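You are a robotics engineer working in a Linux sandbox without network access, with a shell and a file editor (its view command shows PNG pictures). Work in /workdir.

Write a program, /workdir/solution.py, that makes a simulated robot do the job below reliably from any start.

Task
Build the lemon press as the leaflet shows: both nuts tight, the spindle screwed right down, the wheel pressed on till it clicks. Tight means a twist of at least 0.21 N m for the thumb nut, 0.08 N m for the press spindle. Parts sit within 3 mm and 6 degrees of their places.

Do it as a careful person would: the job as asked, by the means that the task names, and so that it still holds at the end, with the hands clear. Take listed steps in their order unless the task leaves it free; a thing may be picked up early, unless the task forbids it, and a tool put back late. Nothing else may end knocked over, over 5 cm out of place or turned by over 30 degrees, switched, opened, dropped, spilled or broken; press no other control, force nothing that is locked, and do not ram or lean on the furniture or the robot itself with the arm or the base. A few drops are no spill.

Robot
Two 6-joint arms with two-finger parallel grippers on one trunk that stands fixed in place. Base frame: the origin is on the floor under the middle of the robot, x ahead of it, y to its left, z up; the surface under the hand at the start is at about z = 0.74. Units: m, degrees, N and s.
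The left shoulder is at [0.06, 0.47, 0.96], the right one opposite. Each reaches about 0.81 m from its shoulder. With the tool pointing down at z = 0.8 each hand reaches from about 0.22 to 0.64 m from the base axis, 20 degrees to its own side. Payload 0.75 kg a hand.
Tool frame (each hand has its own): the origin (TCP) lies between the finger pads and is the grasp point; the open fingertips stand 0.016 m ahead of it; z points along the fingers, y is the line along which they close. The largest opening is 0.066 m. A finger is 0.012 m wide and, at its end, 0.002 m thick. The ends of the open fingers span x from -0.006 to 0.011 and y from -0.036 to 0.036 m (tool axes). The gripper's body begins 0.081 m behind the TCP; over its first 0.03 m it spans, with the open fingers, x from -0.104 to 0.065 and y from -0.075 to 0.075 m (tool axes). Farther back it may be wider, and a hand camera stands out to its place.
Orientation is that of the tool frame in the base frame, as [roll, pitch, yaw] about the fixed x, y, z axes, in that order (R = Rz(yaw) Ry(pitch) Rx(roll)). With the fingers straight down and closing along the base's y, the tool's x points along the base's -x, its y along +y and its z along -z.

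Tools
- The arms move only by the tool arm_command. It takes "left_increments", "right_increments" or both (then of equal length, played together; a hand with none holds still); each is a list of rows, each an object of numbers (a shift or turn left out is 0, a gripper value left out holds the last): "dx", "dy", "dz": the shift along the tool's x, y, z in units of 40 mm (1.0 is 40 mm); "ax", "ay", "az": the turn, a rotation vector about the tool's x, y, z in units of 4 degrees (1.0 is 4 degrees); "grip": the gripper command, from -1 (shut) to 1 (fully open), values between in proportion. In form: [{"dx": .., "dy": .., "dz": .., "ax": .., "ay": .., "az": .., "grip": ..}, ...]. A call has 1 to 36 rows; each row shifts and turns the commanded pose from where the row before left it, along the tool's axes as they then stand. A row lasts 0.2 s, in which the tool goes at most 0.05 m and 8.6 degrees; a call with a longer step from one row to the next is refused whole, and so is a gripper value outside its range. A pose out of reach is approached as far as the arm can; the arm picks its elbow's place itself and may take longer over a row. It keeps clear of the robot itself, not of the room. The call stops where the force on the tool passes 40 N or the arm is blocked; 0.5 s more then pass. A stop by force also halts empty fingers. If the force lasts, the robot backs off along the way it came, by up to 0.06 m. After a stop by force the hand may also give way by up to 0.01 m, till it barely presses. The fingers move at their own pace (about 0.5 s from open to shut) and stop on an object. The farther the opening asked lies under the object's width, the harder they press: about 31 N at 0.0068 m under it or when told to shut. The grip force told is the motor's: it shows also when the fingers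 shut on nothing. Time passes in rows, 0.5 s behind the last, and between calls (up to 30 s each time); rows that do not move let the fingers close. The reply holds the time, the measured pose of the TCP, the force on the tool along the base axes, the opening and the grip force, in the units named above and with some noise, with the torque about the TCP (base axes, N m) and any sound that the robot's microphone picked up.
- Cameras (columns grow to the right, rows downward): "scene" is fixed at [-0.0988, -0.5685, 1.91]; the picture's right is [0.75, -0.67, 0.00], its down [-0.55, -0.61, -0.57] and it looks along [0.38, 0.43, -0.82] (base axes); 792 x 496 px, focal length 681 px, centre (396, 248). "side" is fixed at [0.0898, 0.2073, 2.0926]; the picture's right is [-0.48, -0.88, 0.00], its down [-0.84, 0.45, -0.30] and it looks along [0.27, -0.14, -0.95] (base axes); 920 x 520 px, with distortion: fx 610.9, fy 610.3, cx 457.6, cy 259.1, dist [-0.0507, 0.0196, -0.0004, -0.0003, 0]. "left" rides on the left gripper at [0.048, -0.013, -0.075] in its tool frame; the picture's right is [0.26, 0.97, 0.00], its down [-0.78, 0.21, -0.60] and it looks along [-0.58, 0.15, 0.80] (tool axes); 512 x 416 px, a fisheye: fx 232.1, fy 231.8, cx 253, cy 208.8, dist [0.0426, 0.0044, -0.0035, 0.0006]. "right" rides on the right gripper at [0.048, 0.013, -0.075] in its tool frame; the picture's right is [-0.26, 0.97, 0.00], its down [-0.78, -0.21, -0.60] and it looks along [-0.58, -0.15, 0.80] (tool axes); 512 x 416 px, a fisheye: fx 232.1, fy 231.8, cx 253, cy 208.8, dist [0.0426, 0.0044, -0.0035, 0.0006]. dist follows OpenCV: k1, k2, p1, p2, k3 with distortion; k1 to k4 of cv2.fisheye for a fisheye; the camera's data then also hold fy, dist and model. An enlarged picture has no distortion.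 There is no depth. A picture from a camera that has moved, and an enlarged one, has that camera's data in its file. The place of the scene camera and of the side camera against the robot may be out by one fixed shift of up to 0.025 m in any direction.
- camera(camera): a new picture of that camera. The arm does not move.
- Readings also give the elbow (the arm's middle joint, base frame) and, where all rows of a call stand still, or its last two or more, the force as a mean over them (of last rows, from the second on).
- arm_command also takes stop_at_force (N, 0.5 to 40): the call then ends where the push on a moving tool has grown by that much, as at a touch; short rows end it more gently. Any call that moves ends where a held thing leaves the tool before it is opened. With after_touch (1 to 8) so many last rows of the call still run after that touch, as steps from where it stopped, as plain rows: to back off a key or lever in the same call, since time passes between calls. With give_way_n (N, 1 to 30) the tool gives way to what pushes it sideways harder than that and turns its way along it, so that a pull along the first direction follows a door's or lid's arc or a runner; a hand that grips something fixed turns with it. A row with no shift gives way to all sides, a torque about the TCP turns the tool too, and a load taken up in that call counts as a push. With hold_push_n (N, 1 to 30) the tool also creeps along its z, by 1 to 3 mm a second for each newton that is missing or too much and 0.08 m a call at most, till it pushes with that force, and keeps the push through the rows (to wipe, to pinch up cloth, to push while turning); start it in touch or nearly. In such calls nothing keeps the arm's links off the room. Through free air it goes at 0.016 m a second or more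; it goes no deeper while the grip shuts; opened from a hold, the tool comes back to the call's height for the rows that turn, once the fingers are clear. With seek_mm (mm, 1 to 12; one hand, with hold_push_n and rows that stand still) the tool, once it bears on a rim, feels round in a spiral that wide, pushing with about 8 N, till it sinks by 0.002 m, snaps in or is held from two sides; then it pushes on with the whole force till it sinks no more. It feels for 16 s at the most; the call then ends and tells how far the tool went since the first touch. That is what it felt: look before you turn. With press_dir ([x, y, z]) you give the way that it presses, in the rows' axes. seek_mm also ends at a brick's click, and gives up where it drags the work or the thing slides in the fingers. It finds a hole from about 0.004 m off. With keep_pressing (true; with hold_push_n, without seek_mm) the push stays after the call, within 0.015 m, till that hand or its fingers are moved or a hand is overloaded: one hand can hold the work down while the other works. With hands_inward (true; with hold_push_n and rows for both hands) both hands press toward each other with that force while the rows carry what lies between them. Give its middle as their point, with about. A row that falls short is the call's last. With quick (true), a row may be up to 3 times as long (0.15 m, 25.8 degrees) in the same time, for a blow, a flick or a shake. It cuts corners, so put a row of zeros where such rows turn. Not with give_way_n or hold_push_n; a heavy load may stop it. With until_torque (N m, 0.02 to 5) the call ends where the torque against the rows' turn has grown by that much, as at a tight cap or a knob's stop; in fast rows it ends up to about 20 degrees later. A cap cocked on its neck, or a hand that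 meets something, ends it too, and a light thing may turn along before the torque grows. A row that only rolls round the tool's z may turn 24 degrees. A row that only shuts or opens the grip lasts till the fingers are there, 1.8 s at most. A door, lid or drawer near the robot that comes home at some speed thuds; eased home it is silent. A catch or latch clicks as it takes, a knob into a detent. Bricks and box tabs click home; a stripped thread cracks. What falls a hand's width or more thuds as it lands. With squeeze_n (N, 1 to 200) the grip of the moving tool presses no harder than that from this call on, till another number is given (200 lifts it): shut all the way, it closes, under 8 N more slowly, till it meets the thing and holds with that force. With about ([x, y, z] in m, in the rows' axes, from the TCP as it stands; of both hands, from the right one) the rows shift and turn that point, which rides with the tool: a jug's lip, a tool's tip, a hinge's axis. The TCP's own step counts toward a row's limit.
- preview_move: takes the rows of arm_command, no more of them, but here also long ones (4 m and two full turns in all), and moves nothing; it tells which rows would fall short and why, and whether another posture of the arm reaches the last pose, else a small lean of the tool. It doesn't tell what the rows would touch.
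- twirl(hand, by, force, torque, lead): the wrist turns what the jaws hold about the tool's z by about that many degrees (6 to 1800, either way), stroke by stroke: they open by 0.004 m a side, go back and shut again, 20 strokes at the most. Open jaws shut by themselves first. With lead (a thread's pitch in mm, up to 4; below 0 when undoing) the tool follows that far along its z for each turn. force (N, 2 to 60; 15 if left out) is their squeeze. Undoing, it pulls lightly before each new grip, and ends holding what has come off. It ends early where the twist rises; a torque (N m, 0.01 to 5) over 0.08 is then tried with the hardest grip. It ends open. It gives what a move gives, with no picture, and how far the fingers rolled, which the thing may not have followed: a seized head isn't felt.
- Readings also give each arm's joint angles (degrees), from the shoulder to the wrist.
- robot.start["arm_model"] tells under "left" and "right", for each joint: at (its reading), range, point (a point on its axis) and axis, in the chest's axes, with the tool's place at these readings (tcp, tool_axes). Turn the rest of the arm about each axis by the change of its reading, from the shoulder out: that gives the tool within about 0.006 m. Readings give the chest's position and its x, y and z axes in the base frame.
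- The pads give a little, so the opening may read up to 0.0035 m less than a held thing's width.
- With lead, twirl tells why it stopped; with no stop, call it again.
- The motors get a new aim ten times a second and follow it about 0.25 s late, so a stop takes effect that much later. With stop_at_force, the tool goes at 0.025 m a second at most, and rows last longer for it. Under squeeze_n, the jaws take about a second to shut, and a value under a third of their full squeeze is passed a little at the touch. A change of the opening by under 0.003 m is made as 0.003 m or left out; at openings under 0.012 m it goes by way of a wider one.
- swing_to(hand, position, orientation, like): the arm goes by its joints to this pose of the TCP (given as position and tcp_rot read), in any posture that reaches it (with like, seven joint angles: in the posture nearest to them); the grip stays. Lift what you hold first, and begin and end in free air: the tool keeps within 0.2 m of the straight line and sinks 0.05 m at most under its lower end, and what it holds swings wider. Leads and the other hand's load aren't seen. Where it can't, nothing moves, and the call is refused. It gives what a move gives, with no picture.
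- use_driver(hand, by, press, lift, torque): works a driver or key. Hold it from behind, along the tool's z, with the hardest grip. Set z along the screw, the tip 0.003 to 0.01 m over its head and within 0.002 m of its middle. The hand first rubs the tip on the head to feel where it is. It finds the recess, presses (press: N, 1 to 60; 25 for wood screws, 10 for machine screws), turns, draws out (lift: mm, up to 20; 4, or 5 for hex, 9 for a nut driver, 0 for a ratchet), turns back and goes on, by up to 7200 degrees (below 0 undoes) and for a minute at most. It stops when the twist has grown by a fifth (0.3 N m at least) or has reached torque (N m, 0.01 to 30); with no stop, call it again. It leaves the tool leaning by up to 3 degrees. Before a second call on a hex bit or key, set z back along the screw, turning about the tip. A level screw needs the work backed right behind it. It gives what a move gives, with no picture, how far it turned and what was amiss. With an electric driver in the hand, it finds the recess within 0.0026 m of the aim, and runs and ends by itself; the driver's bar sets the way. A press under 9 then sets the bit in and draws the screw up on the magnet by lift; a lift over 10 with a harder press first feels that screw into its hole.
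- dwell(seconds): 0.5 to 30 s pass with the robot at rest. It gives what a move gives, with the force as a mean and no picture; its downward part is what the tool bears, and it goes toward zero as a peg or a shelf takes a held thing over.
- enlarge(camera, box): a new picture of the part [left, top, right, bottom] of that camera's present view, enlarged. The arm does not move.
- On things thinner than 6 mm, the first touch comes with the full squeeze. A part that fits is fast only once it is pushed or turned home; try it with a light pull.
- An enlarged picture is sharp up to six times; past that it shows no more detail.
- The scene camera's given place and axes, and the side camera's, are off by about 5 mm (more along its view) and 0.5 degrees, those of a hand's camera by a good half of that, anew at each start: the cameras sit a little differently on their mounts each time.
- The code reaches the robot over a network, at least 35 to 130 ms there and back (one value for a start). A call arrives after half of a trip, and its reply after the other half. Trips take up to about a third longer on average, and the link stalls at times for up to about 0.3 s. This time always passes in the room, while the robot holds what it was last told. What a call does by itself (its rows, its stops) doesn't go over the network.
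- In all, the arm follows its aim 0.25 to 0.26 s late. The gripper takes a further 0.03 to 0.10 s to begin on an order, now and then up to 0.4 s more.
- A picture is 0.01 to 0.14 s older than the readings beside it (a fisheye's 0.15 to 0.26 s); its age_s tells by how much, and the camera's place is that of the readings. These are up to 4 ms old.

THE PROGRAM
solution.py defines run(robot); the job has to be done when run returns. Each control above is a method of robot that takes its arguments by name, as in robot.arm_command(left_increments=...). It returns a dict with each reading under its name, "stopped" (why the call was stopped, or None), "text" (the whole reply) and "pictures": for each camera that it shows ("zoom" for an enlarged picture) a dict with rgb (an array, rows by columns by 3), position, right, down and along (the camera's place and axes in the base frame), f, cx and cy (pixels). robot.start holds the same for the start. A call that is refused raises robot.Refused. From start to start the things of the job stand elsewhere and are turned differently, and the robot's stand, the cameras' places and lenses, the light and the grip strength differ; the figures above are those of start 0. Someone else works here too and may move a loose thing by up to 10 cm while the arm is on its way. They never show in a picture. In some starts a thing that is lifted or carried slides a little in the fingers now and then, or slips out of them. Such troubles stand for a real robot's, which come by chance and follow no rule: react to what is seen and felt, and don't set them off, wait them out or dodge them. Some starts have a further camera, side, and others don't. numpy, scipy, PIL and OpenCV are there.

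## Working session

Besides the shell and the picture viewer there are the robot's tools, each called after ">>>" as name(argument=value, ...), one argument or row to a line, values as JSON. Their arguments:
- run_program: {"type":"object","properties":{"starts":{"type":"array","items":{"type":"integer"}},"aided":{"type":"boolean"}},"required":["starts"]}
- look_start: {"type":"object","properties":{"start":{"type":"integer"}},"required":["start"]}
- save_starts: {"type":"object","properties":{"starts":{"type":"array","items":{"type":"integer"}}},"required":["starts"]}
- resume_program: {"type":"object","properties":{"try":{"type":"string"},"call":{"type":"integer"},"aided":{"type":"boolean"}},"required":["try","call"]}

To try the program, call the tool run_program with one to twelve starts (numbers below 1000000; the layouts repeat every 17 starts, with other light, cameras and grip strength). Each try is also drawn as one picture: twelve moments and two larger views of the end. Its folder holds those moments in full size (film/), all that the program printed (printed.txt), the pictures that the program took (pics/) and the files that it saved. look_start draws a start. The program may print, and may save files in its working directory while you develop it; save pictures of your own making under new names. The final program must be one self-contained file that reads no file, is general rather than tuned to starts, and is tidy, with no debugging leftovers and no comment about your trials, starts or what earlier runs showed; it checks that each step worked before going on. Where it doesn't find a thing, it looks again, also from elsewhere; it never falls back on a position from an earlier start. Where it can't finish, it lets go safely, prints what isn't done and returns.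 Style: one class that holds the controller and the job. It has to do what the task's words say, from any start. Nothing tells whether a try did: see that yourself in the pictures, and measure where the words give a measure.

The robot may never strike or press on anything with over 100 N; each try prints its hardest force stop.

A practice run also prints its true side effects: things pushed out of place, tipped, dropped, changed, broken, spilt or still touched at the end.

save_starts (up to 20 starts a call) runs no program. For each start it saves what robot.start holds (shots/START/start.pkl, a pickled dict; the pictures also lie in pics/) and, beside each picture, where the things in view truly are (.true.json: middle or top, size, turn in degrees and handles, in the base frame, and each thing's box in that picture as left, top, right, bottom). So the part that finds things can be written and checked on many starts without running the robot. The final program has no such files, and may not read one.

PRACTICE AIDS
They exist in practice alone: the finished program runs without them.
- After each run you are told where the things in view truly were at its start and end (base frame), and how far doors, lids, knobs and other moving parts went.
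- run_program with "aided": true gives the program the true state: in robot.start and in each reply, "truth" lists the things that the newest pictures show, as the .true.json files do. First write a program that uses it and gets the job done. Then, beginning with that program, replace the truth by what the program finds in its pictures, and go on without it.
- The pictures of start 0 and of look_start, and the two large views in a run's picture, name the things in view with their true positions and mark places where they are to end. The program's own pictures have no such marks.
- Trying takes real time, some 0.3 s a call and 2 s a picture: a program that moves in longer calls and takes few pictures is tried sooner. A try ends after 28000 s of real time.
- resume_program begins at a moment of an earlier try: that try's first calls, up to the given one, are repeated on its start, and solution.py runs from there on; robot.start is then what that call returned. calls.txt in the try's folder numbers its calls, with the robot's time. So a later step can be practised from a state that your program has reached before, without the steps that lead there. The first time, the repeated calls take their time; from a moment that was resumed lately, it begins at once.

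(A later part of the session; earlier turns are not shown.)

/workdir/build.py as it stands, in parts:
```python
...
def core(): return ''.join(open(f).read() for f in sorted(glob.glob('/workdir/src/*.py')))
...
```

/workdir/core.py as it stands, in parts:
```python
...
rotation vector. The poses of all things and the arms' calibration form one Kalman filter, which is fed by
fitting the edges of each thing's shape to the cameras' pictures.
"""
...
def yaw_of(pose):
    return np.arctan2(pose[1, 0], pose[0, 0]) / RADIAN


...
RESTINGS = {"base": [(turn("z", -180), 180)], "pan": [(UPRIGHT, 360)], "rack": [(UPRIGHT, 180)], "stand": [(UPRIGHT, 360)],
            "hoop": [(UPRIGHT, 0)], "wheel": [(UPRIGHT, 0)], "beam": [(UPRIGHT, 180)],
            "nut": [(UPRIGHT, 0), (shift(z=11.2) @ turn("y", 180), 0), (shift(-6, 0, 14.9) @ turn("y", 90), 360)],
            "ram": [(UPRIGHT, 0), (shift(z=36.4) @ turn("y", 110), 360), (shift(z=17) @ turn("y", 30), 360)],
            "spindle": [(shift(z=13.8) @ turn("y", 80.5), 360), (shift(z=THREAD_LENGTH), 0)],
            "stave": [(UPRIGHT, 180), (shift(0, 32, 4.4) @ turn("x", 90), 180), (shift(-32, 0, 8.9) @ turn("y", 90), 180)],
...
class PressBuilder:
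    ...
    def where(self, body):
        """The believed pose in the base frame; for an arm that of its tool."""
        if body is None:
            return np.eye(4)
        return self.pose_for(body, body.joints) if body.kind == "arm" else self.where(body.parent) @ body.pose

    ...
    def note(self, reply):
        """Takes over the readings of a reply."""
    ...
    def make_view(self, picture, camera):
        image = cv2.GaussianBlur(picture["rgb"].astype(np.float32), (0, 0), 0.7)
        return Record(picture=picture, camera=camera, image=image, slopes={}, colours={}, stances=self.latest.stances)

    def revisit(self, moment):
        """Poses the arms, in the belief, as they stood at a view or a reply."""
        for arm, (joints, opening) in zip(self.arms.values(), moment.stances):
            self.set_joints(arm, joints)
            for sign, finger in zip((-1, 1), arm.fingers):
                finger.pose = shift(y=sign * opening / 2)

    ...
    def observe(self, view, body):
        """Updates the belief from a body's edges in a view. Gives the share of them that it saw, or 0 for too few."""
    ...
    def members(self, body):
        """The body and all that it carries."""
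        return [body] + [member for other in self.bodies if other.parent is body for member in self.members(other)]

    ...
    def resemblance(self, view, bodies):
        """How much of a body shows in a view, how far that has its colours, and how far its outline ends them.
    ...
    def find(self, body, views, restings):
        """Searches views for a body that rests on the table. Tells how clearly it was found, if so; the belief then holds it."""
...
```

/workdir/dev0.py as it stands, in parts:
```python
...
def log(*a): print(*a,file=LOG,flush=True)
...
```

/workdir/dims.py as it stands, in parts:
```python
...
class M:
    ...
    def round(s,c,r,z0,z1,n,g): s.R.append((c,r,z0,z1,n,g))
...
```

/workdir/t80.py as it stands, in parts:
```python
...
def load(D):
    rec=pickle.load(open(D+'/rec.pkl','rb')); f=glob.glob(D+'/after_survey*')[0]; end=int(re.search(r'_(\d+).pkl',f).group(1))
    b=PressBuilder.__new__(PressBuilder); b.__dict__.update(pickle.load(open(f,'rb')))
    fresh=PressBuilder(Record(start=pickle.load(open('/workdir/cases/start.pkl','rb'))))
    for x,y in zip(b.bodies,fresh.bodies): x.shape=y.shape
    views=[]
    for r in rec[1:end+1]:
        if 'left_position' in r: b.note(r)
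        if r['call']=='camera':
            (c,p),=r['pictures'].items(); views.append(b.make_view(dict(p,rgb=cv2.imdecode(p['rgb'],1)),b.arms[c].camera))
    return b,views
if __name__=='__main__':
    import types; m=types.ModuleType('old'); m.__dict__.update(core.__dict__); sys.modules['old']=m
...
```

```bash
cd /workdir; export OMP_NUM_THREADS=1; grep -h "find base" runs/0{26,29,32}_*/log.txt | cut -c1-70 | paste - - ; cat > t82.py <<'E'
import sys,glob,pickle,re,numpy as np,cv2,core
from core import *
np.set_printoptions(precision=2,suppress=True,linewidth=200)
def start(D,last=32):
    rec=pickle.load(open(D+'/rec.pkl','rb'))
    b=PressBuilder(Record(start=rec[0])); views=[]
    for k,r in enumerate(rec[1:],1):
        if 'left_position' in r: b.note(r)
        if r['call']=='camera':
            (c,p),=r['pictures'].items(); views.append(b.make_view(dict(p,rgb=cv2.imdecode(p['rgb'],1)),b.arms[c].camera)); views[-1].k=k
            if len(views)==14: break
    for view in views[::2]:
        b.revisit(view)
        for finger in view.camera.parent.fingers: b.observe(view, finger)
    return b,views
if __name__=='__main__':
    b,views=start('runs/'+sys.argv[1])
    ev=PressBuilder.evidence; ob=PressBuilder.observe
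    def o(s,v,body): s.sh=ob(s,v,body); return s.sh
    PressBuilder.observe=o
    def e(s,v,body):
        s.sh=None; r=ev(s,v,body)
        if r: print('  ',v.k,v.camera.parent.side[0],f'{r:.2f} share',s.sh and round(s.sh,2),np.round(s.resemblance(v,s.members(body)),2),s.where(body)[:2,3],round(yaw_of(s.where(body)),1),*[a.errors[:6].round(1) for a in s.arms.values()])
        return r
    PressBuilder.evidence=e
    g=PressBuilder.guesses
    def gg(s,*a):
        r=g(s,*a); print([(round(x[0],2),x[1][:2,3].round(),round(yaw_of(x[1])),x[2].k) for x in r]); return r[:int(sys.argv[2])]
    PressBuilder.guesses=gg
    print(b.find(b.base,views,RESTINGS['base'][:1]))
E
python3 t82.py 032_start138 4; python3 -c "
import json;print([ (t['name'],t.get('middle'),t.get('turn')) for t in json.load(open('shots/2/pics/000_scene.true.json'))][:4])" 2>&1 | cut -c1-600
```

```text
 [32] find base -> 2.13 [438.  -18.5 740.  -83.8   0.    0. ] cpu10.7	 [32] find base -> 3.37 [460.7 125.  740.  -79.8   0.    0. ] cpu11.2
 [32] find base -> 2.36 [468.5  -3.7 740.  -90.6   0.    0. ] cpu9.5	 [32] find base -> 3.66 [473.7 126.  740.  -86.5   0.    0. ] cpu13.8
 [32] find base -> 2.54 [480.9  65.6 740.  -91.8   0.    0. ] cpu11.8	 [32] find base -> 2.27 [445.   54.5 740.  -98.5   0.    0. ] cpu11.2
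 [32] find base -> 3.23 [470.6 127.4 740.  -91.2   0.    0. ] cpu10.9	 [32] find base -> 1.90 [453.3  56.5 740.  -86.4   0.    0. ] cpu11.4
 [32] find base -> 2.84 [516.5 -31.5 740.  -86.9   0.    0. ] cpu12.1	 [32] find base -> 1.65 [465.7  51.9 740.  -84.    0.    0. ] cpu10.2
 [32] find base -> 2.86 [501.3   1.1 740.  -97.4   0.    0. ] cpu25.3	 [32] find base -> 3.35 [ 460.3  169.3  740.  -105.3    0.     0. ] cp
 [32] find base -> 2.37 [452.3  58.2 740.  -87.6   0.    0. ] cpu29.1	 [32] find base -> 2.52 [461.7 -22.9 740.  -84.8   0.    0. ] cpu23.5
 [32] find base -> 3.06 [498.7  80.3 740.  -90.2   0.    0. ] cpu16.8	 [32] find base -> 2.36 [ 468.5   68.3  740.  -100.9    0.     0. ] cp
 [32] find base -> 3.53 [449.6 117.6 740.  -87.    0.    0. ] cpu25.6	 [32] find base -> 2.06 [469.5  60.5 740.  -83.3   0.    0. ] cpu22.4
 [32] find base -> 2.14 [437.9 -19.4 740.  -83.9   0.    0. ] cpu20.3	 [32] find base -> 3.58 [460.3 124.5 740.  -79.8   0.    0. ] cpu21.3
 [32] find base -> 2.33 [461.2 -23.9 740.  -85.    0.    0. ] cpu33.5	 [32] find base -> 2.75 [495.2  77.7 740.  -90.7   0.    0. ] cpu23.6
 [32] find base -> 2.43 [ 467.2   69.2  740.  -100.7    0.     0. ] cp	 [32] find base -> 3.73 [449.5 117.  740.  -87.2   0.    0. ] cpu33.2
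 [32] find base -> 2.45 [466.1  52.6 740.  -83.9   0.    0. ] cpu25.6	 [32] find base -> 2.35 [438.  -19.6 740.  -84.    0.    0. ] cpu26.4
  [472] find base -> 0.00 [    0.     0. -5000.     0.     0.     0.] 	  [503] find base -> 1.57 [338.1  -9.6 740.  -89.5   0.    0. ] cpu33.
 [32] find base -> 3.42 [452.3 115.4 740.  -81.1   0.    0. ] cpu31.7	 [32] find base -> 2.25 [467.6  -4.6 740.  -90.6   0.    0. ] cpu28.4
 [32] find base -> 3.49 [475.2 127.4 740.  -86.2   0.    0. ] cpu32.7	 [32] find base -> 2.43 [436.3  29.8 740.  -97.2   0.    0. ] cpu32.9
[(np.float64(2.74), array([486.,  94.]), -95, 5), (np.float64(2.73), array([443.,  69.]), -101, 30), (np.float64(2.61), array([432.,  24.]), -177, 32), (np.float64(2.59), array([461.,  60.]), -82, 30), (np.float64(2.54), array([489., 134.]), -85, 11), (np.float64(2.49), array([486., 104.]), -61, 15), (np.float64(2.47), array([498., 107.]), -114, 15), (np.float64(2.46), array([486., 122.]), -11, 15), (np.float64(2.44), array([489., 113.]), -175, 15), (np.float64(2.42), array([474.,  98.]), -34, 15)]
   5 l 0.23 share 0.82 [0.89 0.73 0.73] [481.34  52.67] -92.2 [ 0.5 -0.1 -0.   3.4 -0.1 -0.5] [0. 0. 0. 0. 0. 0.]
   7 l 0.05 share 0.73 [0.58 0.68 0.66] [470.35  51.75] -93.1 [ 0.5 -0.5  0.1  3.4  0.8 -1.3] [0. 0. 0. 0. 0. 0.]
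   9 l 0.19 share 0.88 [0.75 0.75 0.68] [464.09  50.06] -93.9 [ 0.4 -0.2  0.2  3.7  0.6 -2.3] [0. 0. 0. 0. 0. 0.]
   11 l 0.43 share 0.9 [0.77 0.87 0.9 ] [463.71  49.96] -94.0 [ 0.4  0.   0.1  3.7  0.6 -2.5] [0. 0. 0. 0. 0. 0.]
   13 l 0.30 share 0.86 [0.66 0.87 0.78] [463.61  49.61] -94.0 [ 0.5 -0.   0.1  3.6  0.5 -2.3] [0. 0. 0. 0. 0. 0.]
   15 l 0.42 share 0.87 [0.84 0.84 0.83] [463.65  49.9 ] -94.0 [ 0.5  0.   0.1  3.5  0.5 -2.4] [0. 0. 0. 0. 0. 0.]
   17 l 0.78 share 0.97 [0.95 0.77 0.86] [462.55  49.21] -94.1 [ 0.6  0.1  0.2  3.5  0.3 -2.4] [0. 0. 0. 0. 0. 0.]
   30 r 0.08 share 0.62 [0.6  0.69 0.82] [436.27  29.8 ] -97.2 [ 3.7  0.1  0.2  3.5  0.3 -2.3] [-6.6  0.2  0.3 10.5  6.3  2.5]
   32 r -0.05 share 0.0 [0.52 0.67 0.73] [436.27  29.8 ] -97.2 [ 3.7  0.1  0.2  3.5  0.3 -2.3] [-6.6  0.2  0.3 10.5  6.3  2.5]
   30 r -0.01 share 0.0 [0.64 0.72 0.8 ] [442.93  69.14] -100.6 [0. 0. 0. 0. 0. 0.] [0. 0. 0. 0. 0. 0.]
   5 l 0.12 share 0.65 [0.9  0.7  0.73] [443.08  63.39] -95.9 [ 1.4 -1.1 -0.9  1.5  3.9 -3.1] [ 0.9  0.   0.  -2.8  0.3 -2.6]
   7 l 0.05 share 0.78 [0.58 0.65 0.67] [469.47  53.42] -94.3 [ 2.8 -0.2 -1.   1.4  0.6  0. ] [ 0.6 -0.  -0.  -6.4 -0.3 -3.6]
   9 l 0.16 share 0.81 [0.73 0.76 0.69] [450.09  49.62] -97.3 [ 1.2  0.3  0.4  3.2 -0.8 -5.2] [ 0.3  0.1  0.1 -3.4  1.1 -1.9]
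   11 l 0.38 share 0.79 [0.77 0.87 0.89] [457.53  51.  ] -94.7 [ 1.  -1.2  1.7  3.5 -0.5 -2.9] [ 0.7  0.   0.1 -5.3  0.5 -3.3]
   13 l 0.29 share 0.82 [0.66 0.88 0.78] [456.07  51.02] -94.7 [ 1.  -1.6  1.9  3.5 -0.4 -2.7] [ 0.8  0.   0.1 -5.2  0.6 -3.3]
   15 l 0.43 share 0.86 [0.84 0.84 0.82] [456.73  49.61] -94.4 [ 1.2 -1.7  1.5  3.5  0.1 -2.3] [ 0.8  0.   0.1 -5.4  0.7 -3.5]
   17 l 0.76 share 0.96 [0.95 0.76 0.87] [456.34  48.18] -94.6 [ 1.4 -1.4  1.3  3.5  0.3 -2.1] [ 0.7  0.   0.1 -5.4  0.8 -3.4]
   32 r -0.07 share 0.0 [0.67 0.5  0.93] [432.38  24.31] -177.4 [0. 0. 0. 0. 0. 0.] [0. 0. 0. 0. 0. 0.]
   5 l -0.01 share 0.0 [0.68 0.54 0.2 ] [432.38  24.31] -177.4 [0. 0. 0. 0. 0. 0.] [0. 0. 0. 0. 0. 0.]
   15 l -0.23 share 0.0 [0.87 0.43 0.47] [432.38  24.31] -177.4 [0. 0. 0. 0. 0. 0.] [0. 0. 0. 0. 0. 0.]
   17 l -0.35 share 0.0 [0.97 0.39 0.55] [432.38  24.31] -177.4 [0. 0. 0. 0. 0. 0.] [0. 0. 0. 0. 0. 0.]
   30 r -0.14 share 0.0 [0.7  0.47 0.8 ] [432.38  24.31] -177.4 [0. 0. 0. 0. 0. 0.] [0. 0. 0. 0. 0. 0.]
   30 r 0.18 share 0.75 [0.6  0.84 0.85] [467.45  76.  ] -87.3 [0. 0. 0. 0. 0. 0.] [-0.   0.2  0.1 -0.5 -1.   0. ]
   5 l 0.12 share 0.65 [0.9  0.71 0.74] [476.37  71.98] -89.8 [ 0.6 -0.7 -0.7  2.2  2.9  1.9] [-0.2  0.2 -0.  -0.5 -1.1  2.3]
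   7 l 0.03 share 0.74 [0.56 0.62 0.67] [484.45  65.87] -91.2 [ 1.3 -0.2 -1.   1.4  1.1  1.5] [-0.8  0.3 -0.1 -0.5 -1.1  3.1]
   9 l 0.10 share 0.72 [0.74 0.7  0.7 ] [478.02  69.36] -91.8 [-0.6  0.7 -0.4  2.7  0.3 -1.3] [ 0.2  0.2  0.  -0.4 -1.   4.6]
   11 l 0.25 share 0.59 [0.75 0.86 0.9 ] [475.7  72.1] -91.2 [-1.  -0.6  1.5  2.7 -0.2 -1.1] [ 0.3  0.2 -0.  -0.4 -1.   4.2]
   13 l 0.29 share 0.82 [0.66 0.88 0.79] [471.6   73.76] -91.0 [-1.5 -2.3  2.9  3.4 -0.3 -1.5] [ 0.7  0.2  0.1 -0.4 -1.   4.3]
   15 l 0.43 share 0.87 [0.84 0.84 0.83] [472.68  72.49] -90.9 [-1.3 -2.3  2.4  3.4  0.1 -1.1] [ 0.5  0.2  0.1 -0.4 -1.   4. ]
   17 l 0.79 share 0.96 [0.97 0.76 0.87] [473.22  70.94] -91.1 [-1.1 -1.9  1.9  3.3  0.5 -1. ] [ 0.4  0.1  0.1 -0.4 -1.   4.1]
2.43202019883483
Traceback (most recent call last):
  File "<string>", line 2, in <module>
    import json;print([ (t['name'],t.get('middle'),t.get('turn')) for t in json.load(open('shots/2/pics/000_scene.true.json'))][:4])
                         ~^^^^^^^^
TypeError: string indices must be integers, not 'str'
```

```bash
cd /workdir; for r in 032_start132 032_start134 032_start129 029_start112; do echo "#### $r"; awk '/===== fit_hoop/,/===== fit_tubes/' runs/$r/log.txt | grep -E "line_up|settle|lower|set_grip|check_seat|SEATED|confirm (hoop|ram)|TROUBLE" | awk '/line_up/{p=1} p' | cut -c1-150 | tail -32; done; grep -n "def hoop_shape" -A14 src/20_shapes.py; grep -n "def ram_shape" -A12 src/20_shapes.py; grep -n "^[A-Z_, ]* = " src/20_shapes.py | head -20; cat src/25_grasps.py | sed -n 1,56p
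```

```text
#### 032_start132
  [524] confirm ram -> True [-1.1  0.1 -0.   0.   0.1  0. ] [0.87, [1.0, 0.87, 0.88]] 
  [526] confirm ram -> True [-0.5  0.1 -0.2  0.   0.   0. ] [0.84, [1.0, 0.87, 0.86]] 
  [526] settle L -> None miss [0.2 0.2 0.9] n0 
  [527] settle L -> None miss [0.1 0.3 0.1] n0 
  [528] set_grip L ->  open 26.6 
 [530] confirm ram -> True [ 0.1 -0.   0.1 -0.1 -0.3 -0. ] [0.84, [0.96, 0.86, 0.86]] 
TROUBLE travel the arm was stopped: stopped in row 4 (left hand): the held thing left the tool; the commanded pose is now the measured one
  [541] confirm ram -> True [-0.6  0.1 -0.   0.   0.  -0. ] [0.83, [1.0, 0.87, 0.87]] 
  [543] confirm ram -> True [-0.4  0.2 -0.4  0.   0.  -0. ] [0.87, [1.0, 0.88, 0.85]] 
  [543] settle L -> None miss [ 0.2 -0.1  1.5] n0 
  [547] settle L -> None miss [ 0.7  0.4 -0. ] n3 
  [548] set_grip L ->  open 26.6 
 [550] confirm ram -> True [ 0.5 -0.2  0.8 -0.3 -0.2 -0. ] [0.81, [0.95, 0.85, 0.87]] 
[552] confirm ram -> True [ 0.4  0.1 -0.2  0.2 -0.1 -0. ] [0.81, [0.94, 0.76, 0.3]] 
[552] confirm hoop -> True [ 0.6 -0.1 -0.7  0.2 -0.1  0. ] [0.86, [0.9, 0.84, 0.06]] 
 [552 t989]> line_up L . [ 0.  0. 15. 30.  0.  0.] (0,0)
  [554] confirm ram -> True [-0.8  0.1  0.2  0.2  1.4  0. ] [0.76, [0.92, 0.77, 0.22]] 
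  [554] confirm hoop -> True [-0.  -0.   0.3  0.  -0.1 -0. ] [0.85, [0.88, 0.87, 0.06]] 
  [558] settle L -> None miss [-0.2 -0.3 -1.9] n4 
 [559] lower L -> -3.43 miss [-0.2 -0.1 -3.4] n1 
 [560] confirm ram -> True [-1.   0.1  0.3  0.3  1.9  0. ] [0.84, [0.94, 0.77, 0.2]] 
 [564] lower L -> 2.59 miss [ 0.  -0.3  2.6] n4 
 [565] set_grip L ->  open 37.8 
 [566 t1006]> check_seat L ram .
  [567] confirm hoop -> True [ 0.1 -0.   0.4  0.1 -0.   0. ] [0.82, [0.77, 0.86, 0.17]] 
  [567] confirm ram -> True [ 0.7 -0.4  1.1  0.2  0.6  0. ] [0.87, [0.59, 0.61, 0.0]] 
  [567] confirm ram -> True [ 1.3 -0.4  0.1  0.   0.   0. ] [0.87, [0.58, 0.62, 0.0]] 
 TROUBLE put_in doubted on purpose
 [574] confirm ram -> True [ 1.2 -1.   1.  -0.3  0.9 -0. ] [0.68, [0.84, 0.69, 0.0], 0.61] cpu0.6
 [574] confirm ram -> True [ 0.2 -0.   0.1  0.6 -0.   0. ] [0.68, [0.76, 0.62, 0.0], 0.67] 
 [574] confirm ram -> True [ 0.8  0.1  0.2 -0.1 -0.9  0. ] [0.72, [0.76, 0.59, 0.0], 0.7] 
SEATED ram True [1.1 0.2 0.6] 0.3
#### 032_start134
 [458 t730]> line_up L . [ 0.  0. 55. 60.  0.  0.] (0,0)
  [460] confirm hoop -> True [-0.1  0.   0.1  0.1  0.2  0. ] [0.89, [0.63, 0.89, 0.37]] 
  [464] settle L -> None miss [-0.4  0.2 -1.1] n4 
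 [465] lower L -> 0.79 miss [-0.   0.3  0.8] n1 
 [466] confirm hoop -> True [-0.1  0.   0.1  0.1  0.1  0. ] [0.92, [0.63, 0.9, 0.25]] 
 [468] lower L -> 2.06 miss [ 1.4 -1.2  2.1] n2 
 [470] set_grip L ->  open 21.6 
 [471 t745]> check_seat L hoop .
  [472] confirm hoop -> True [ 2.1 -2.4  0.5  0.6  1.   0. ] [0.87, [0.77, 0.91, 0.17]] 
  [472] confirm hoop -> True [ 2.2 -2.3  0.1  0.1  0.1  0. ] [0.83, [0.77, 0.91, 0.16]] 
 TROUBLE put_in doubted on purpose
#### 032_start129
  [409] confirm hoop -> True [ 2.9 -0.6  0.5  0.5  1.5  0. ] [0.84, [0.75, 0.89, 0.16]] 
  [409] confirm hoop -> True [ 2.4 -0.6  0.2  0.  -0.  -0. ] [0.73, [0.75, 0.88, 0.16]] 
 TROUBLE put_in doubted on purpose
 [416] confirm hoop -> True [ 3.2 -1.  -0.5  0.1 -0.9  0. ] [0.82, [1.0, 0.86, 0.08]] 
 [416] confirm hoop -> True [ 1.  -1.   0.1 -0.9  0.7 -0. ] [0.81, [1.0, 0.85, 0.01]] 
 [416] confirm hoop -> True [ 0.9  0.5 -0.   0.8 -1.   0. ] [0.85, [1.0, 0.85, 0.1]] 
SEATED hoop True [ 1.6  1.6 -1.6] 0.7
  [418] confirm ram -> True [-2.9  0.6  0.4  0.   0.1  0. ] [0.99, [1.0, 0.86, 0.83]] 
  [420] confirm ram -> True [-0.2 -0.1 -0.1 -0.   0.   0. ] [1.0, [1.0, 0.81, 0.8]] 
  [420] settle L -> None miss [-0.4  0.5  0.4] n0 
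  [421] settle L -> None miss [-0.7  0.6  0.6] n0 
  [422] set_grip L ->  open 26.6 
 [424] confirm ram -> True [-0.2  0.1 -0.5 -0.3 -0.5 -0. ] [0.81, [0.92, 0.78, 0.7]] 
[426] confirm ram -> True [-0.2  0.1 -0.4  0.1  0.2 -0. ] [0.82, [0.9, 0.84, 0.0]] 
[426] confirm hoop -> True [ 1.   0.1 -0.4  0.3 -0.  -0. ] [0.82, [0.8, 0.79, 0.0]] 
 [426 t703]> line_up L . [  0.   0.  15. -15.   0.   0.] (0,0)
  [428] confirm ram -> True [-0.1  0.  -0.  -0.   0.1 -0. ] [0.79, [0.9, 0.84, 0.0]] 
  [428] confirm hoop -> True [ 0.1 -0.1 -0.1  0.3 -0.  -0. ] [0.91, [0.77, 0.81, 0.0]] 
  [432] settle L -> None miss [-0.5 -0.7  0.9] n4 
 [433] lower L -> -0.59 miss [-0.1  0.5 -0.6] n1 
 [434] confirm ram -> True [ 0.  -0.  -0.  -0.1 -0.1 -0. ] [0.74, [0.9, 0.84, 0.0], 0.64, 0.63, 0.64] cpu0.8
 [437] lower L -> 1.03 miss [-0.1  0.7  1. ] n3 
 [438] set_grip L ->  open 37.7 
 [439 t720]> check_seat L ram .
  [440] confirm hoop -> False [0. 0. 0. 0. 0. 0.] [0.54] 
  [440] confirm ram -> True [-0.4 -0.  -1.8 -0.1  0.1 -0. ] [0.93, [0.98, 0.6, 0.0]] 
  [440] confirm ram -> True [-0.1  0.1 -0.2  0.  -0.  -0. ] [0.89, [0.98, 0.62, 0.0]] 
 TROUBLE put_in doubted on purpose
 [447] confirm ram -> True [ 0.2  0.2 -0.9 -0.3 -0.1 -0. ] [0.77, [0.89, 0.68, 0.0]] 
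 [447] confirm ram -> True [-0.2 -0.4  0.1  0.1  0.4 -0. ] [0.78, [0.76, 0.62, 0.0]] 
 [447] confirm ram -> True [ 0.6 -0.   1.  -0.4 -1.7 -0. ] [0.72, [0.86, 0.67, 0.0], 0.7] 
SEATED ram True [-0.1 -0.   0.1] 1.4
#### 029_start112
 [386 t618]> line_up L . [ 0.  0. 55. 60.  0.  0.] (0,0)
  [388] confirm hoop -> True [-0.   0.   0.1  0.   0.2  0. ] [0.89, [0.63, 0.89, 0.37]] 
  [392] settle L -> None miss [ 0.3 -1.1  1.5] n4 
 [393] lower L -> 0.40 miss [0.4 0.1 0.4] n1 
 [394] confirm hoop -> True [-0.   0.   0.2  0.   0.1  0. ] [0.94, [0.62, 0.91, 0.24]] 
 [395] lower L -> 1.94 miss [ 0.5 -0.2  1.9] n1 
 [397] set_grip L ->  open 21.6 f 0.1 
 [398 t633]> check_seat L hoop .
  [399] confirm hoop -> True [ 0.6 -0.9  0.4  0.7  0.6  0. ] [0.8, [0.74, 0.91, 0.15]] 
  [399] confirm hoop -> True [ 0.8 -0.9  0.1  0.   0.   0. ] [0.81, [0.75, 0.91, 0.15]] 
  [402] confirm ram -> True [-1.5  0.4 -0.6 -0.   0.1  0. ] [0.87, [1.0, 0.85, 0.89]] 
  [404] confirm ram -> True [-0.6  0.5  0.  -0.   0.   0. ] [0.9, [1.0, 0.85, 0.89]] 
  [404] settle L -> None miss [-0.1  1.1  0.4] n0 
  [409] settle L -> None miss [ 0.6 -0.1  2.7] n4 
  [410] set_grip L ->  open 26.8 f 33.2 
 [412] confirm ram -> True [ 0.2 -0.1  0.2 -0.1  0.2 -0. ] [0.9, [1.0, 0.87, 0.84]] 
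[414] confirm ram -> True [-0.1  0.1 -0.1 -0.2 -0.4  0. ] [0.86, [0.89, 0.69, 0.33]] 
[414] confirm hoop -> True [-0.  -0.2  0.   0.1  0.  -0. ] [0.82, [0.91, 0.84, 0.07]] 
 [414 t662]> line_up L . [ 0.  0. 15. 45.  0.  0.] (0,0)
  [416] confirm ram -> True [ 0.   0.1 -0.1  0.1 -0.  -0. ] [0.83, [0.91, 0.7, 0.25]] 
  [416] confirm hoop -> True [ 0.  -0.  -0.   0.1  0.   0. ] [0.85, [0.88, 0.85, 0.1]] 
  [417] settle L -> None miss [-0.3 -0.1 -0.4] n1 
 [418] lower L -> -0.05 miss [-0.4  0.2 -0.1] n1 
 [419] confirm ram -> True [ 0.  -0.   0.  -0.  -0.1 -0. ] [0.84, [0.88, 0.68, 0.2]] 
 [423] lower L -> 1.89 miss [ 0.5 -0.5  1.9] n4 
 [424] set_grip L ->  open 37.7 f 0.0 
 [425 t676]> check_seat L ram .
  [426] confirm hoop -> True [-0.1  0.1  0.2  0.   0.  -0. ] [0.86, [0.92, 0.85, 0.19]] 
  [426] confirm ram -> True [ 0.3 -0.   1.4 -0.1  0.  -0. ] [0.92, [0.49, 0.68, 0.0]] 
  [426] confirm ram -> True [ 1.  -0.4  0.2 -0.   0.  -0. ] [0.94, [0.53, 0.67, 0.0]] 
171:def hoop_shape():
172-    shape = new_shape()
173-    for radius, z in ((49.05, HOOP_HEIGHT), (37.3, HOOP_HEIGHT - 0.3), (37.25, 12.1), (49.2, -0.5), (46.8, 0.5)):
174-        add_rim(shape, circle(radius), z, 5)
175-    add_ring(shape, 37.3, 49.3, 12, HOOP_HEIGHT, "steel", 24)
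176-    add_ring(shape, 46.7, 49.3, 0, 12, "steel", 24)
177-    return finish(shape)
178-
179-
180-def ram_shape():
181-    shape = new_shape()
182-    add_rim(shape, circle(33.95), 12.9, 4)
183-    add_rim(shape, circle(34.05), 0.7, 4)
184-    add_rim(shape, circle(13.85), RAM_HEIGHT - 0.35, 3)
185-    add_cylinder(shape, 34, 0, 13, "wood", spacing=4)
180:def ram_shape():
181-    shape = new_shape()
182-    add_rim(shape, circle(33.95), 12.9, 4)
183-    add_rim(shape, circle(34.05), 0.7, 4)
184-    add_rim(shape, circle(13.85), RAM_HEIGHT - 0.35, 3)
185-    add_cylinder(shape, 34, 0, 13, "wood", spacing=4)
186-    add_cylinder(shape, 14, 13, RAM_HEIGHT - 3, "wood", spacing=4)
187-    add_cylinder(shape, 14, RAM_HEIGHT - 3, RAM_HEIGHT, "steel")
188-    return finish(shape)
189-
190-
191-def stand_shape():
192-    shape = new_shape()
7:PLATE_TOP, ROD_OFFSET, ROD_TOP = 11.8, 93.0, 137.0
8:PAN_FLOOR, BOSS_TOP, POCKET_RADIUS = 3.0, 15.0, 40.1
9:STAVE_LENGTH, TUBE_LENGTH, BEAM_HEIGHT, NUT_HEIGHT, HOOP_HEIGHT, RAM_HEIGHT = 64.0, 92.0, 20.0, 12.0, 15.0, 68.0
10:THREAD_LENGTH, COLLAR_HEIGHT, STUB_TOP, WHEEL_HEIGHT = 46.0, 14.0, 26.0, 23.9
11:TIP_Z, FINGER_SLOPE, WIDEST = 15.1, 0.104, 66.0
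12:MOST_FACES = 18
284:RACK_SLOTS = [shift(34 * k, y, 5) for y in (-26, 26) for k in range(-2, 3)]
285:STAND_SLOTS = [shift(x, 0, 6) for x in (-27.5, 27.5)]
287:ROUND = ("hoop", "ram", "tube", "nut", "spindle", "wheel")
290:UPRIGHT = np.eye(4)
291:RESTINGS = {"base": [(turn("z", -180), 180)], "pan": [(UPRIGHT, 360)], "rack": [(UPRIGHT, 180)], "stand": [(UPRIGHT, 360)],
300:COLOURS = {"table": [((0, 0, -0.05), (0.04, 0.04, 0.3))],


# ------------------------------------------------------------------------------------------------------ grasps

ALL_ROUND, LEANS, STEEP = range(0, 360, 15), range(-45, 46, 15), (-15, 0, 15)
DIAGONALS = [quarter + angle for quarter in range(0, 360, 90) for angle in (35, 45, 55)]
ON_TABLE = "carry", "twirl", "shift"


def pinches(point, azimuths, tilts, width, bite, gap=7.0, use="carry", cost=0.0, frame=UPRIGHT):
    """Grasps of a point in a thing's axes. The jaws close across the azimuth, the fingers lean about that line
    by the tilt, and their tips reach past the point by the bite. A thing to be twirled lies on the tool's axis."""
    back = shift(0 if use == "twirl" else -3, 0, bite - TIP_Z)
    return [Record(pose=frame @ shift(*point) @ turn("z", azimuth) @ turn("y", 180 - tilt) @ back,
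                   width=width, opening=width + 2 * gap, use=use, cost=cost) for azimuth in azimuths for tilt in tilts]


def wall_pinches(point, azimuths, tilts, width, bite, cost=0.0):
    """Grasps of a wall that runs round a thing's z, at a point turned by each azimuth."""
    return [grasp for azimuth in azimuths for grasp in
            pinches(place_points(turn("z", azimuth), np.array(point)), (azimuth, azimuth + 180), tilts, width, bite, cost=cost)]


GRASPS = {
    "base": [grasp for x in (-ROD_OFFSET, ROD_OFFSET) for grasp in pinches((x, 0, 58), ALL_ROUND, LEANS, 8, 11, 9)
             if grasp.pose[0, 2] * x < 1],
    "pan": (wall_pinches((0, 68.8, 12), (-90, 0, 90), LEANS, 2.5, 5)
            + [grasp for x in (-35, 35) for grasp in wall_pinches((x, 68.8, 12), (0, 90, 180, 270), LEANS, 2.5, 5, 1.0)]),
    "stave": [grasp for z in (8, STAVE_LENGTH - 8) for grasp in
              pinches((0, 0, z), (0, 180), ALL_ROUND, 9, 7) + pinches((0, 0, z), (90, 270), ALL_ROUND, 18, 2.5, use="shift")
              + pinches((0, 0, z), (0, 180), DIAGONALS, 9, 4, cost=0.5)
              + pinches((0, 0, z), (90, 270), DIAGONALS, 18, -1.2, use="shift", cost=0.5)],
    "hoop": wall_pinches((0, 43.3, HOOP_HEIGHT - 1.5), ALL_ROUND, STEEP, 12, 5.5),
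    "ram": (pinches((0, 0, RAM_HEIGHT - 12), ALL_ROUND, STEEP, 28, 7, 6)
            + pinches((0, 0, RAM_HEIGHT - 12), ALL_ROUND, range(30, 331, 15), 28, 7, 6, use="shift")),
    "tube": [grasp for z in (12, TUBE_LENGTH - 12) for grasp in
             pinches((0, 0, z), ALL_ROUND, ALL_ROUND, 18, 7) + pinches((0, 0, z), ALL_ROUND, DIAGONALS, 18, 4, cost=0.5)],
    "beam": pinches((0, 0, 12), (0, 180), LEANS, 30, 6),
    "nut": (pinches((0, 0, 6), ALL_ROUND, [0], 30, 2.3, use="twirl")
            + pinches((0, 0, 7.5), ALL_ROUND, (*LEANS, -50, 50), 30, 1.5, use="shift")
            + pinches((0, 0, 4.2), ALL_ROUND, (130, 150, 180, 210, 230), 30, 1.0, use="shift")),
    "spindle": (pinches((0, 0, 7), ALL_ROUND, [0], 28, 4.5, use="twirl")
                + pinches((0, 0, -22), ALL_ROUND, (-80, -90, -105), 12, 5.5, 6, use="offer")
                + pinches((0, 0, 7), ALL_ROUND, ALL_ROUND, 28, 4, 5, use="shift")
                + pinches((0, 0, 7), np.arange(0, 360, 7.5), np.arange(-135, -44, 7.5), 28, 1.5, 5, use="shift", cost=0.5)
                + pinches((0, 7, 0), (0, 180), ALL_ROUND, 14, -7.2, 5, use="shift", cost=0.5, frame=turn("x", 90))),
    "wheel": (pinches((0, 0, 19), ALL_ROUND, STEEP, 24, 5.5)
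              + pinches((0, 0, 19), ALL_ROUND, (-45, -30, 30, 45), 24, 5.5, use="shift")),
}

# The poses, in a thing's own axes, in which it looks and serves the same.
SPINS = [turn("z", angle) for angle in ALL_ROUND]
HALF_TURNS = [turn("z", 0), turn("z", 180)]
ALIKE = {"pan": [UPRIGHT], "hoop": SPINS, "ram": SPINS, "beam": HALF_TURNS, "nut": SPINS, "spindle": SPINS, "wheel": SPINS,
         "stave": HALF_TURNS + [pose @ shift(z=STAVE_LENGTH) @ turn("y", 180) for pose in HALF_TURNS],
         "tube": SPINS + [pose @ shift(z=TUBE_LENGTH) @ turn("y", 180) for pose in SPINS]}
```

```bash
cd /workdir; export OMP_NUM_THREADS=1; cat > t83.py <<'E'
import sys,glob,pickle,re,numpy as np,core,types
from core import *
np.set_printoptions(precision=1,suppress=True,linewidth=200)
m=types.ModuleType('old'); m.__dict__.update(core.__dict__); sys.modules['old']=m
R={'hoop':[],'ram':[]}
for D in sorted(glob.glob('runs/0[23][269]_start*')):
    L=open(D+'/log.txt').read(); row=D[5:]
    for kind in R:
        f=glob.glob(D+f'/after_fit_{kind}*')
        if not f: continue
        b=PressBuilder.__new__(PressBuilder); b.__dict__.update(pickle.load(open(f[0],'rb')))
        sec=L.split('===== fit_'+kind)[1].split('=====')[0]; ls=re.findall(r'lower (\w) -> \S+ miss \[([^\]]*)\] n(\d)',sec)
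        miss=np.array(ls[-1][1].split(),float); body=getattr(b,kind)
        off=(b.where(body)-b.where(b.pan))[:2,3]; offh=(b.where(b.hoop)-b.where(b.pan))[:2,3]
        row+=f' | {kind} {ls[-1][0]} n{ls[-1][2]} miss {miss} off {off}'+(f' hoop {offh}' if kind=='ram' else ''); R[kind].append(np.r_[miss,off])
    print(row)
for k,v in R.items():
    v=np.array(v); print(k,'mean',v.mean(0),'sd',v.std(0),'resid mean',(v[:,3:]-v[:,:2]).mean(0),'sd',(v[:,3:]-v[:,:2]).std(0))
E
python3 t83.py
```

```text
022_start68 | hoop L n1 miss [1.4 0.4 1.5] off [ 1.1 -0.1] | ram L n4 miss [ 0.6 -0.9  2.1] off [ 0.3 -1. ] hoop [ 1.  -0.1]
022_start69 | hoop L n1 miss [ 0.1 -0.6  1.1] off [-0.4 -0.8] | ram L n4 miss [ 1.5 -0.6  2.6] off [ 1.1 -2. ] hoop [-0.3 -0.9]
022_start70
022_start71 | hoop L n1 miss [ 0.3 -0.8 -0.9] off [ 0.5 -1.1] | ram L n4 miss [-0.3 -1.1  2.1] off [-0.5 -1.6] hoop [ 0.5 -1. ]
022_start72 | hoop L n2 miss [ 0.7 -3.   4.5] off [ 1.2 -1.6] | ram L n3 miss [ 0.3 -0.3  2. ] off [-0.1 -0.6] hoop [ 1.4 -1.7]
022_start73
022_start74 | hoop L n1 miss [1.2 0.  0.9] off [1.4 0.1] | ram L n4 miss [-0.1 -0.7  2.5] off [ 0.1 -1. ] hoop [ 1.4 -0. ]
022_start75
022_start76
022_start78
026_start100 | hoop L n1 miss [ 0.8  0.2 -0.9] off [1.1 0.3] | ram L n4 miss [ 1.1 -1.1  2.8] off [ 1.3 -1.1] hoop [1.4 0.2]
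026_start101 | hoop L n1 miss [-0.4 -0.4  1.4] off [-0.1  0.3] | ram L n4 miss [ 0.8 -1.6  1.8] off [ 0.3 -1.4] hoop [0.1 0.6]
026_start102 | hoop L n1 miss [ 1.6 -0.4  1.5] off [ 2.  -0.6] | ram L n4 miss [ 0.8 -0.4  2.2] off [ 1.1 -1.1] hoop [ 2.1 -0.7]
026_start103 | hoop L n2 miss [1.2 0.2 2.2] off [ 0.7 -0.5] | ram L n3 miss [ 1.  -0.9  2. ] off [ 0.5 -0.9] hoop [ 1.  -0.4]
026_start104 | hoop L n1 miss [ 0.3 -0.4  0.9] off [ 0.5 -0.2] | ram L n4 miss [ 0.9 -0.9  2.2] off [0. 0.] hoop [ 1.  -0.1]
026_start105 | hoop L n2 miss [ 2.3 -0.1  2.1] off [-1.4 -1.9] | ram L n4 miss [ 0.1 -0.4  2.3] off [ 0.  -0.7] hoop [-1.3 -1.9]
026_start106 | hoop L n1 miss [1.1 0.3 1. ] off [-0.3 -1. ] | ram L n3 miss [ 0.7 -2.   1.9] off [0. 0.] hoop [-0.4 -1.2]
026_start107 | hoop L n2 miss [ 0.9 -1.2  3.5] off [ 0.3 -1. ] | ram L n4 miss [ 0.8 -0.5  2.8] off [ 0.5 -1.5] hoop [ 0.3 -1. ]
026_start108 | hoop L n1 miss [ 0.8 -0.1  0.4] off [0.8 0.1] | ram L n4 miss [-0.1  0.2  2.3] off [ 0.2 -0.7] hoop [ 0.7 -0.1]
026_start99 | hoop L n1 miss [ 0.6 -0.2  0.4] off [ 0.9 -1.1] | ram L n4 miss [ 0.5 -1.9  2.3] off [ 0.4 -1.8] hoop [ 1.4 -1.1]
029_start109 | hoop L n1 miss [-0.3 -0.3  1.6] off [ 0.4 -0.6] | ram L n4 miss [ 1.3 -0.6  2.1] off [ 1.1 -0.7] hoop [ 0.5 -0.6]
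029_start110 | hoop L n1 miss [0.8 0.  0.4] off [ 0.5 -0.6] | ram L n4 miss [-0.1 -1.2  3.6] off [ 0.8 -2.2] hoop [ 0.5 -0.6]
029_start111 | hoop L n1 miss [-0.5 -0.3  0.5] off [-0.3 -0.5] | ram L n3 miss [ 1.2 -0.2  1.9] off [ 0.8 -0.4] hoop [ 0.  -0.6]
029_start112 | hoop L n1 miss [ 0.5 -0.2  1.9] off [ 0.2 -1.1] | ram L n4 miss [ 0.5 -0.5  1.9] off [ 0.5 -1. ] hoop [ 0.2 -1.1]
029_start113 | hoop L n1 miss [-0.  -0.2  1. ] off [-0.6 -0.3] | ram L n3 miss [ 1.1 -0.1  2. ] off [ 1.1 -0.2] hoop [-0.7 -0.3]
029_start114 | hoop L n2 miss [ 1.7 -1.2  1.7] off [ 1.8 -1.1] | ram L n4 miss [ 0.7 -1.   2.9] off [ 1.6 -1.1] hoop [ 2.  -1.1]
029_start115 | hoop L n1 miss [ 0.2 -0.5  1.3] off [-0.1  0.1] | ram L n3 miss [ 1.  -1.2  1.9] off [ 0.4 -1.7] hoop [-0.4  0.2]
029_start116 | hoop L n1 miss [-0.   0.4  0.4] off [-0.1  0.4] | ram L n4 miss [ 0.4 -2.4  2. ] off [ 0.3 -2.1] hoop [0.4 0.4]
029_start117 | hoop L n2 miss [ 0.8 -1.8  2.3] off [ 0.1 -1.6] | ram L n4 miss [ 2.  -0.   2.4] off [ 1.3 -0.7] hoop [-0.  -1.8]
029_start118 | hoop L n1 miss [ 1.1 -0.3  1.3] off [ 0.8 -0.2] | ram L n4 miss [1.1 0.2 1.8] off [ 0.9 -0.3] hoop [ 1.  -0.3]
032_start129 | hoop L n2 miss [ 2.5 -0.5  2.1] off [ 1.7 -1.6] | ram L n3 miss [-0.1  0.7  1. ] off [-0.5 -0.6] hoop [ 2.7 -2.3]
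032_start130 | hoop L n1 miss [ 1.2 -0.2  0.2] off [ 0.8 -0.6] | ram L n3 miss [ 0.6 -0.3  1.8] off [ 0.1 -0.7] hoop [ 1.3 -0.6]
032_start131 | hoop L n2 miss [-1.  -1.7  3.3] off [-0.  -0.8] | ram L n4 miss [ 0.8 -1.1  2.2] off [ 0.  -0.9] hoop [-0.  -0.9]
032_start132 | hoop L n1 miss [ 0.3 -0.1 -0.1] off [ 0.8 -1.3] | ram L n4 miss [ 0.  -0.3  2.6] off [ 0.3 -1. ] hoop [ 1.2 -1.8]
032_start133 | hoop L n2 miss [ 0.5 -0.2  2.2] off [ 0.5 -0.7] | ram L n4 miss [ 0.1 -0.6  1.5] off [-0.4 -0.7] hoop [ 0.8 -1.2]
032_start134
032_start135 | hoop L n2 miss [-0.  -0.1  1.6] off [-0.2 -0.3] | ram L n3 miss [ 0.7 -1.5  1.8] off [ 0.2 -0.6] hoop [-0.3 -0.5]
032_start136 | hoop L n1 miss [ 0.2 -1.2  0.6] off [ 0.3 -1.1] | ram R n4 miss [0.2 1.5 1.8] off [-0.   0.7] hoop [ 0.5 -1.7]
032_start137 | hoop L n1 miss [ 1.  -1.   1.3] off [ 1.  -0.8] | ram R n4 miss [0.2 0.7 2. ] off [-1.6 -2.8] hoop [ 1.3 -0.4]
032_start138
hoop mean [ 0.7 -0.5  1.3  0.5 -0.7] sd [0.8 0.7 1.1 0.7 0.6] resid mean [-0.2 -0.2] sd [0.8 0.6]
ram mean [ 0.6 -0.6  2.2  0.4 -1. ] sd [0.5 0.8 0.5 0.6 0.7] resid mean [-0.2 -0.3] sd [0.5 0.9]
```

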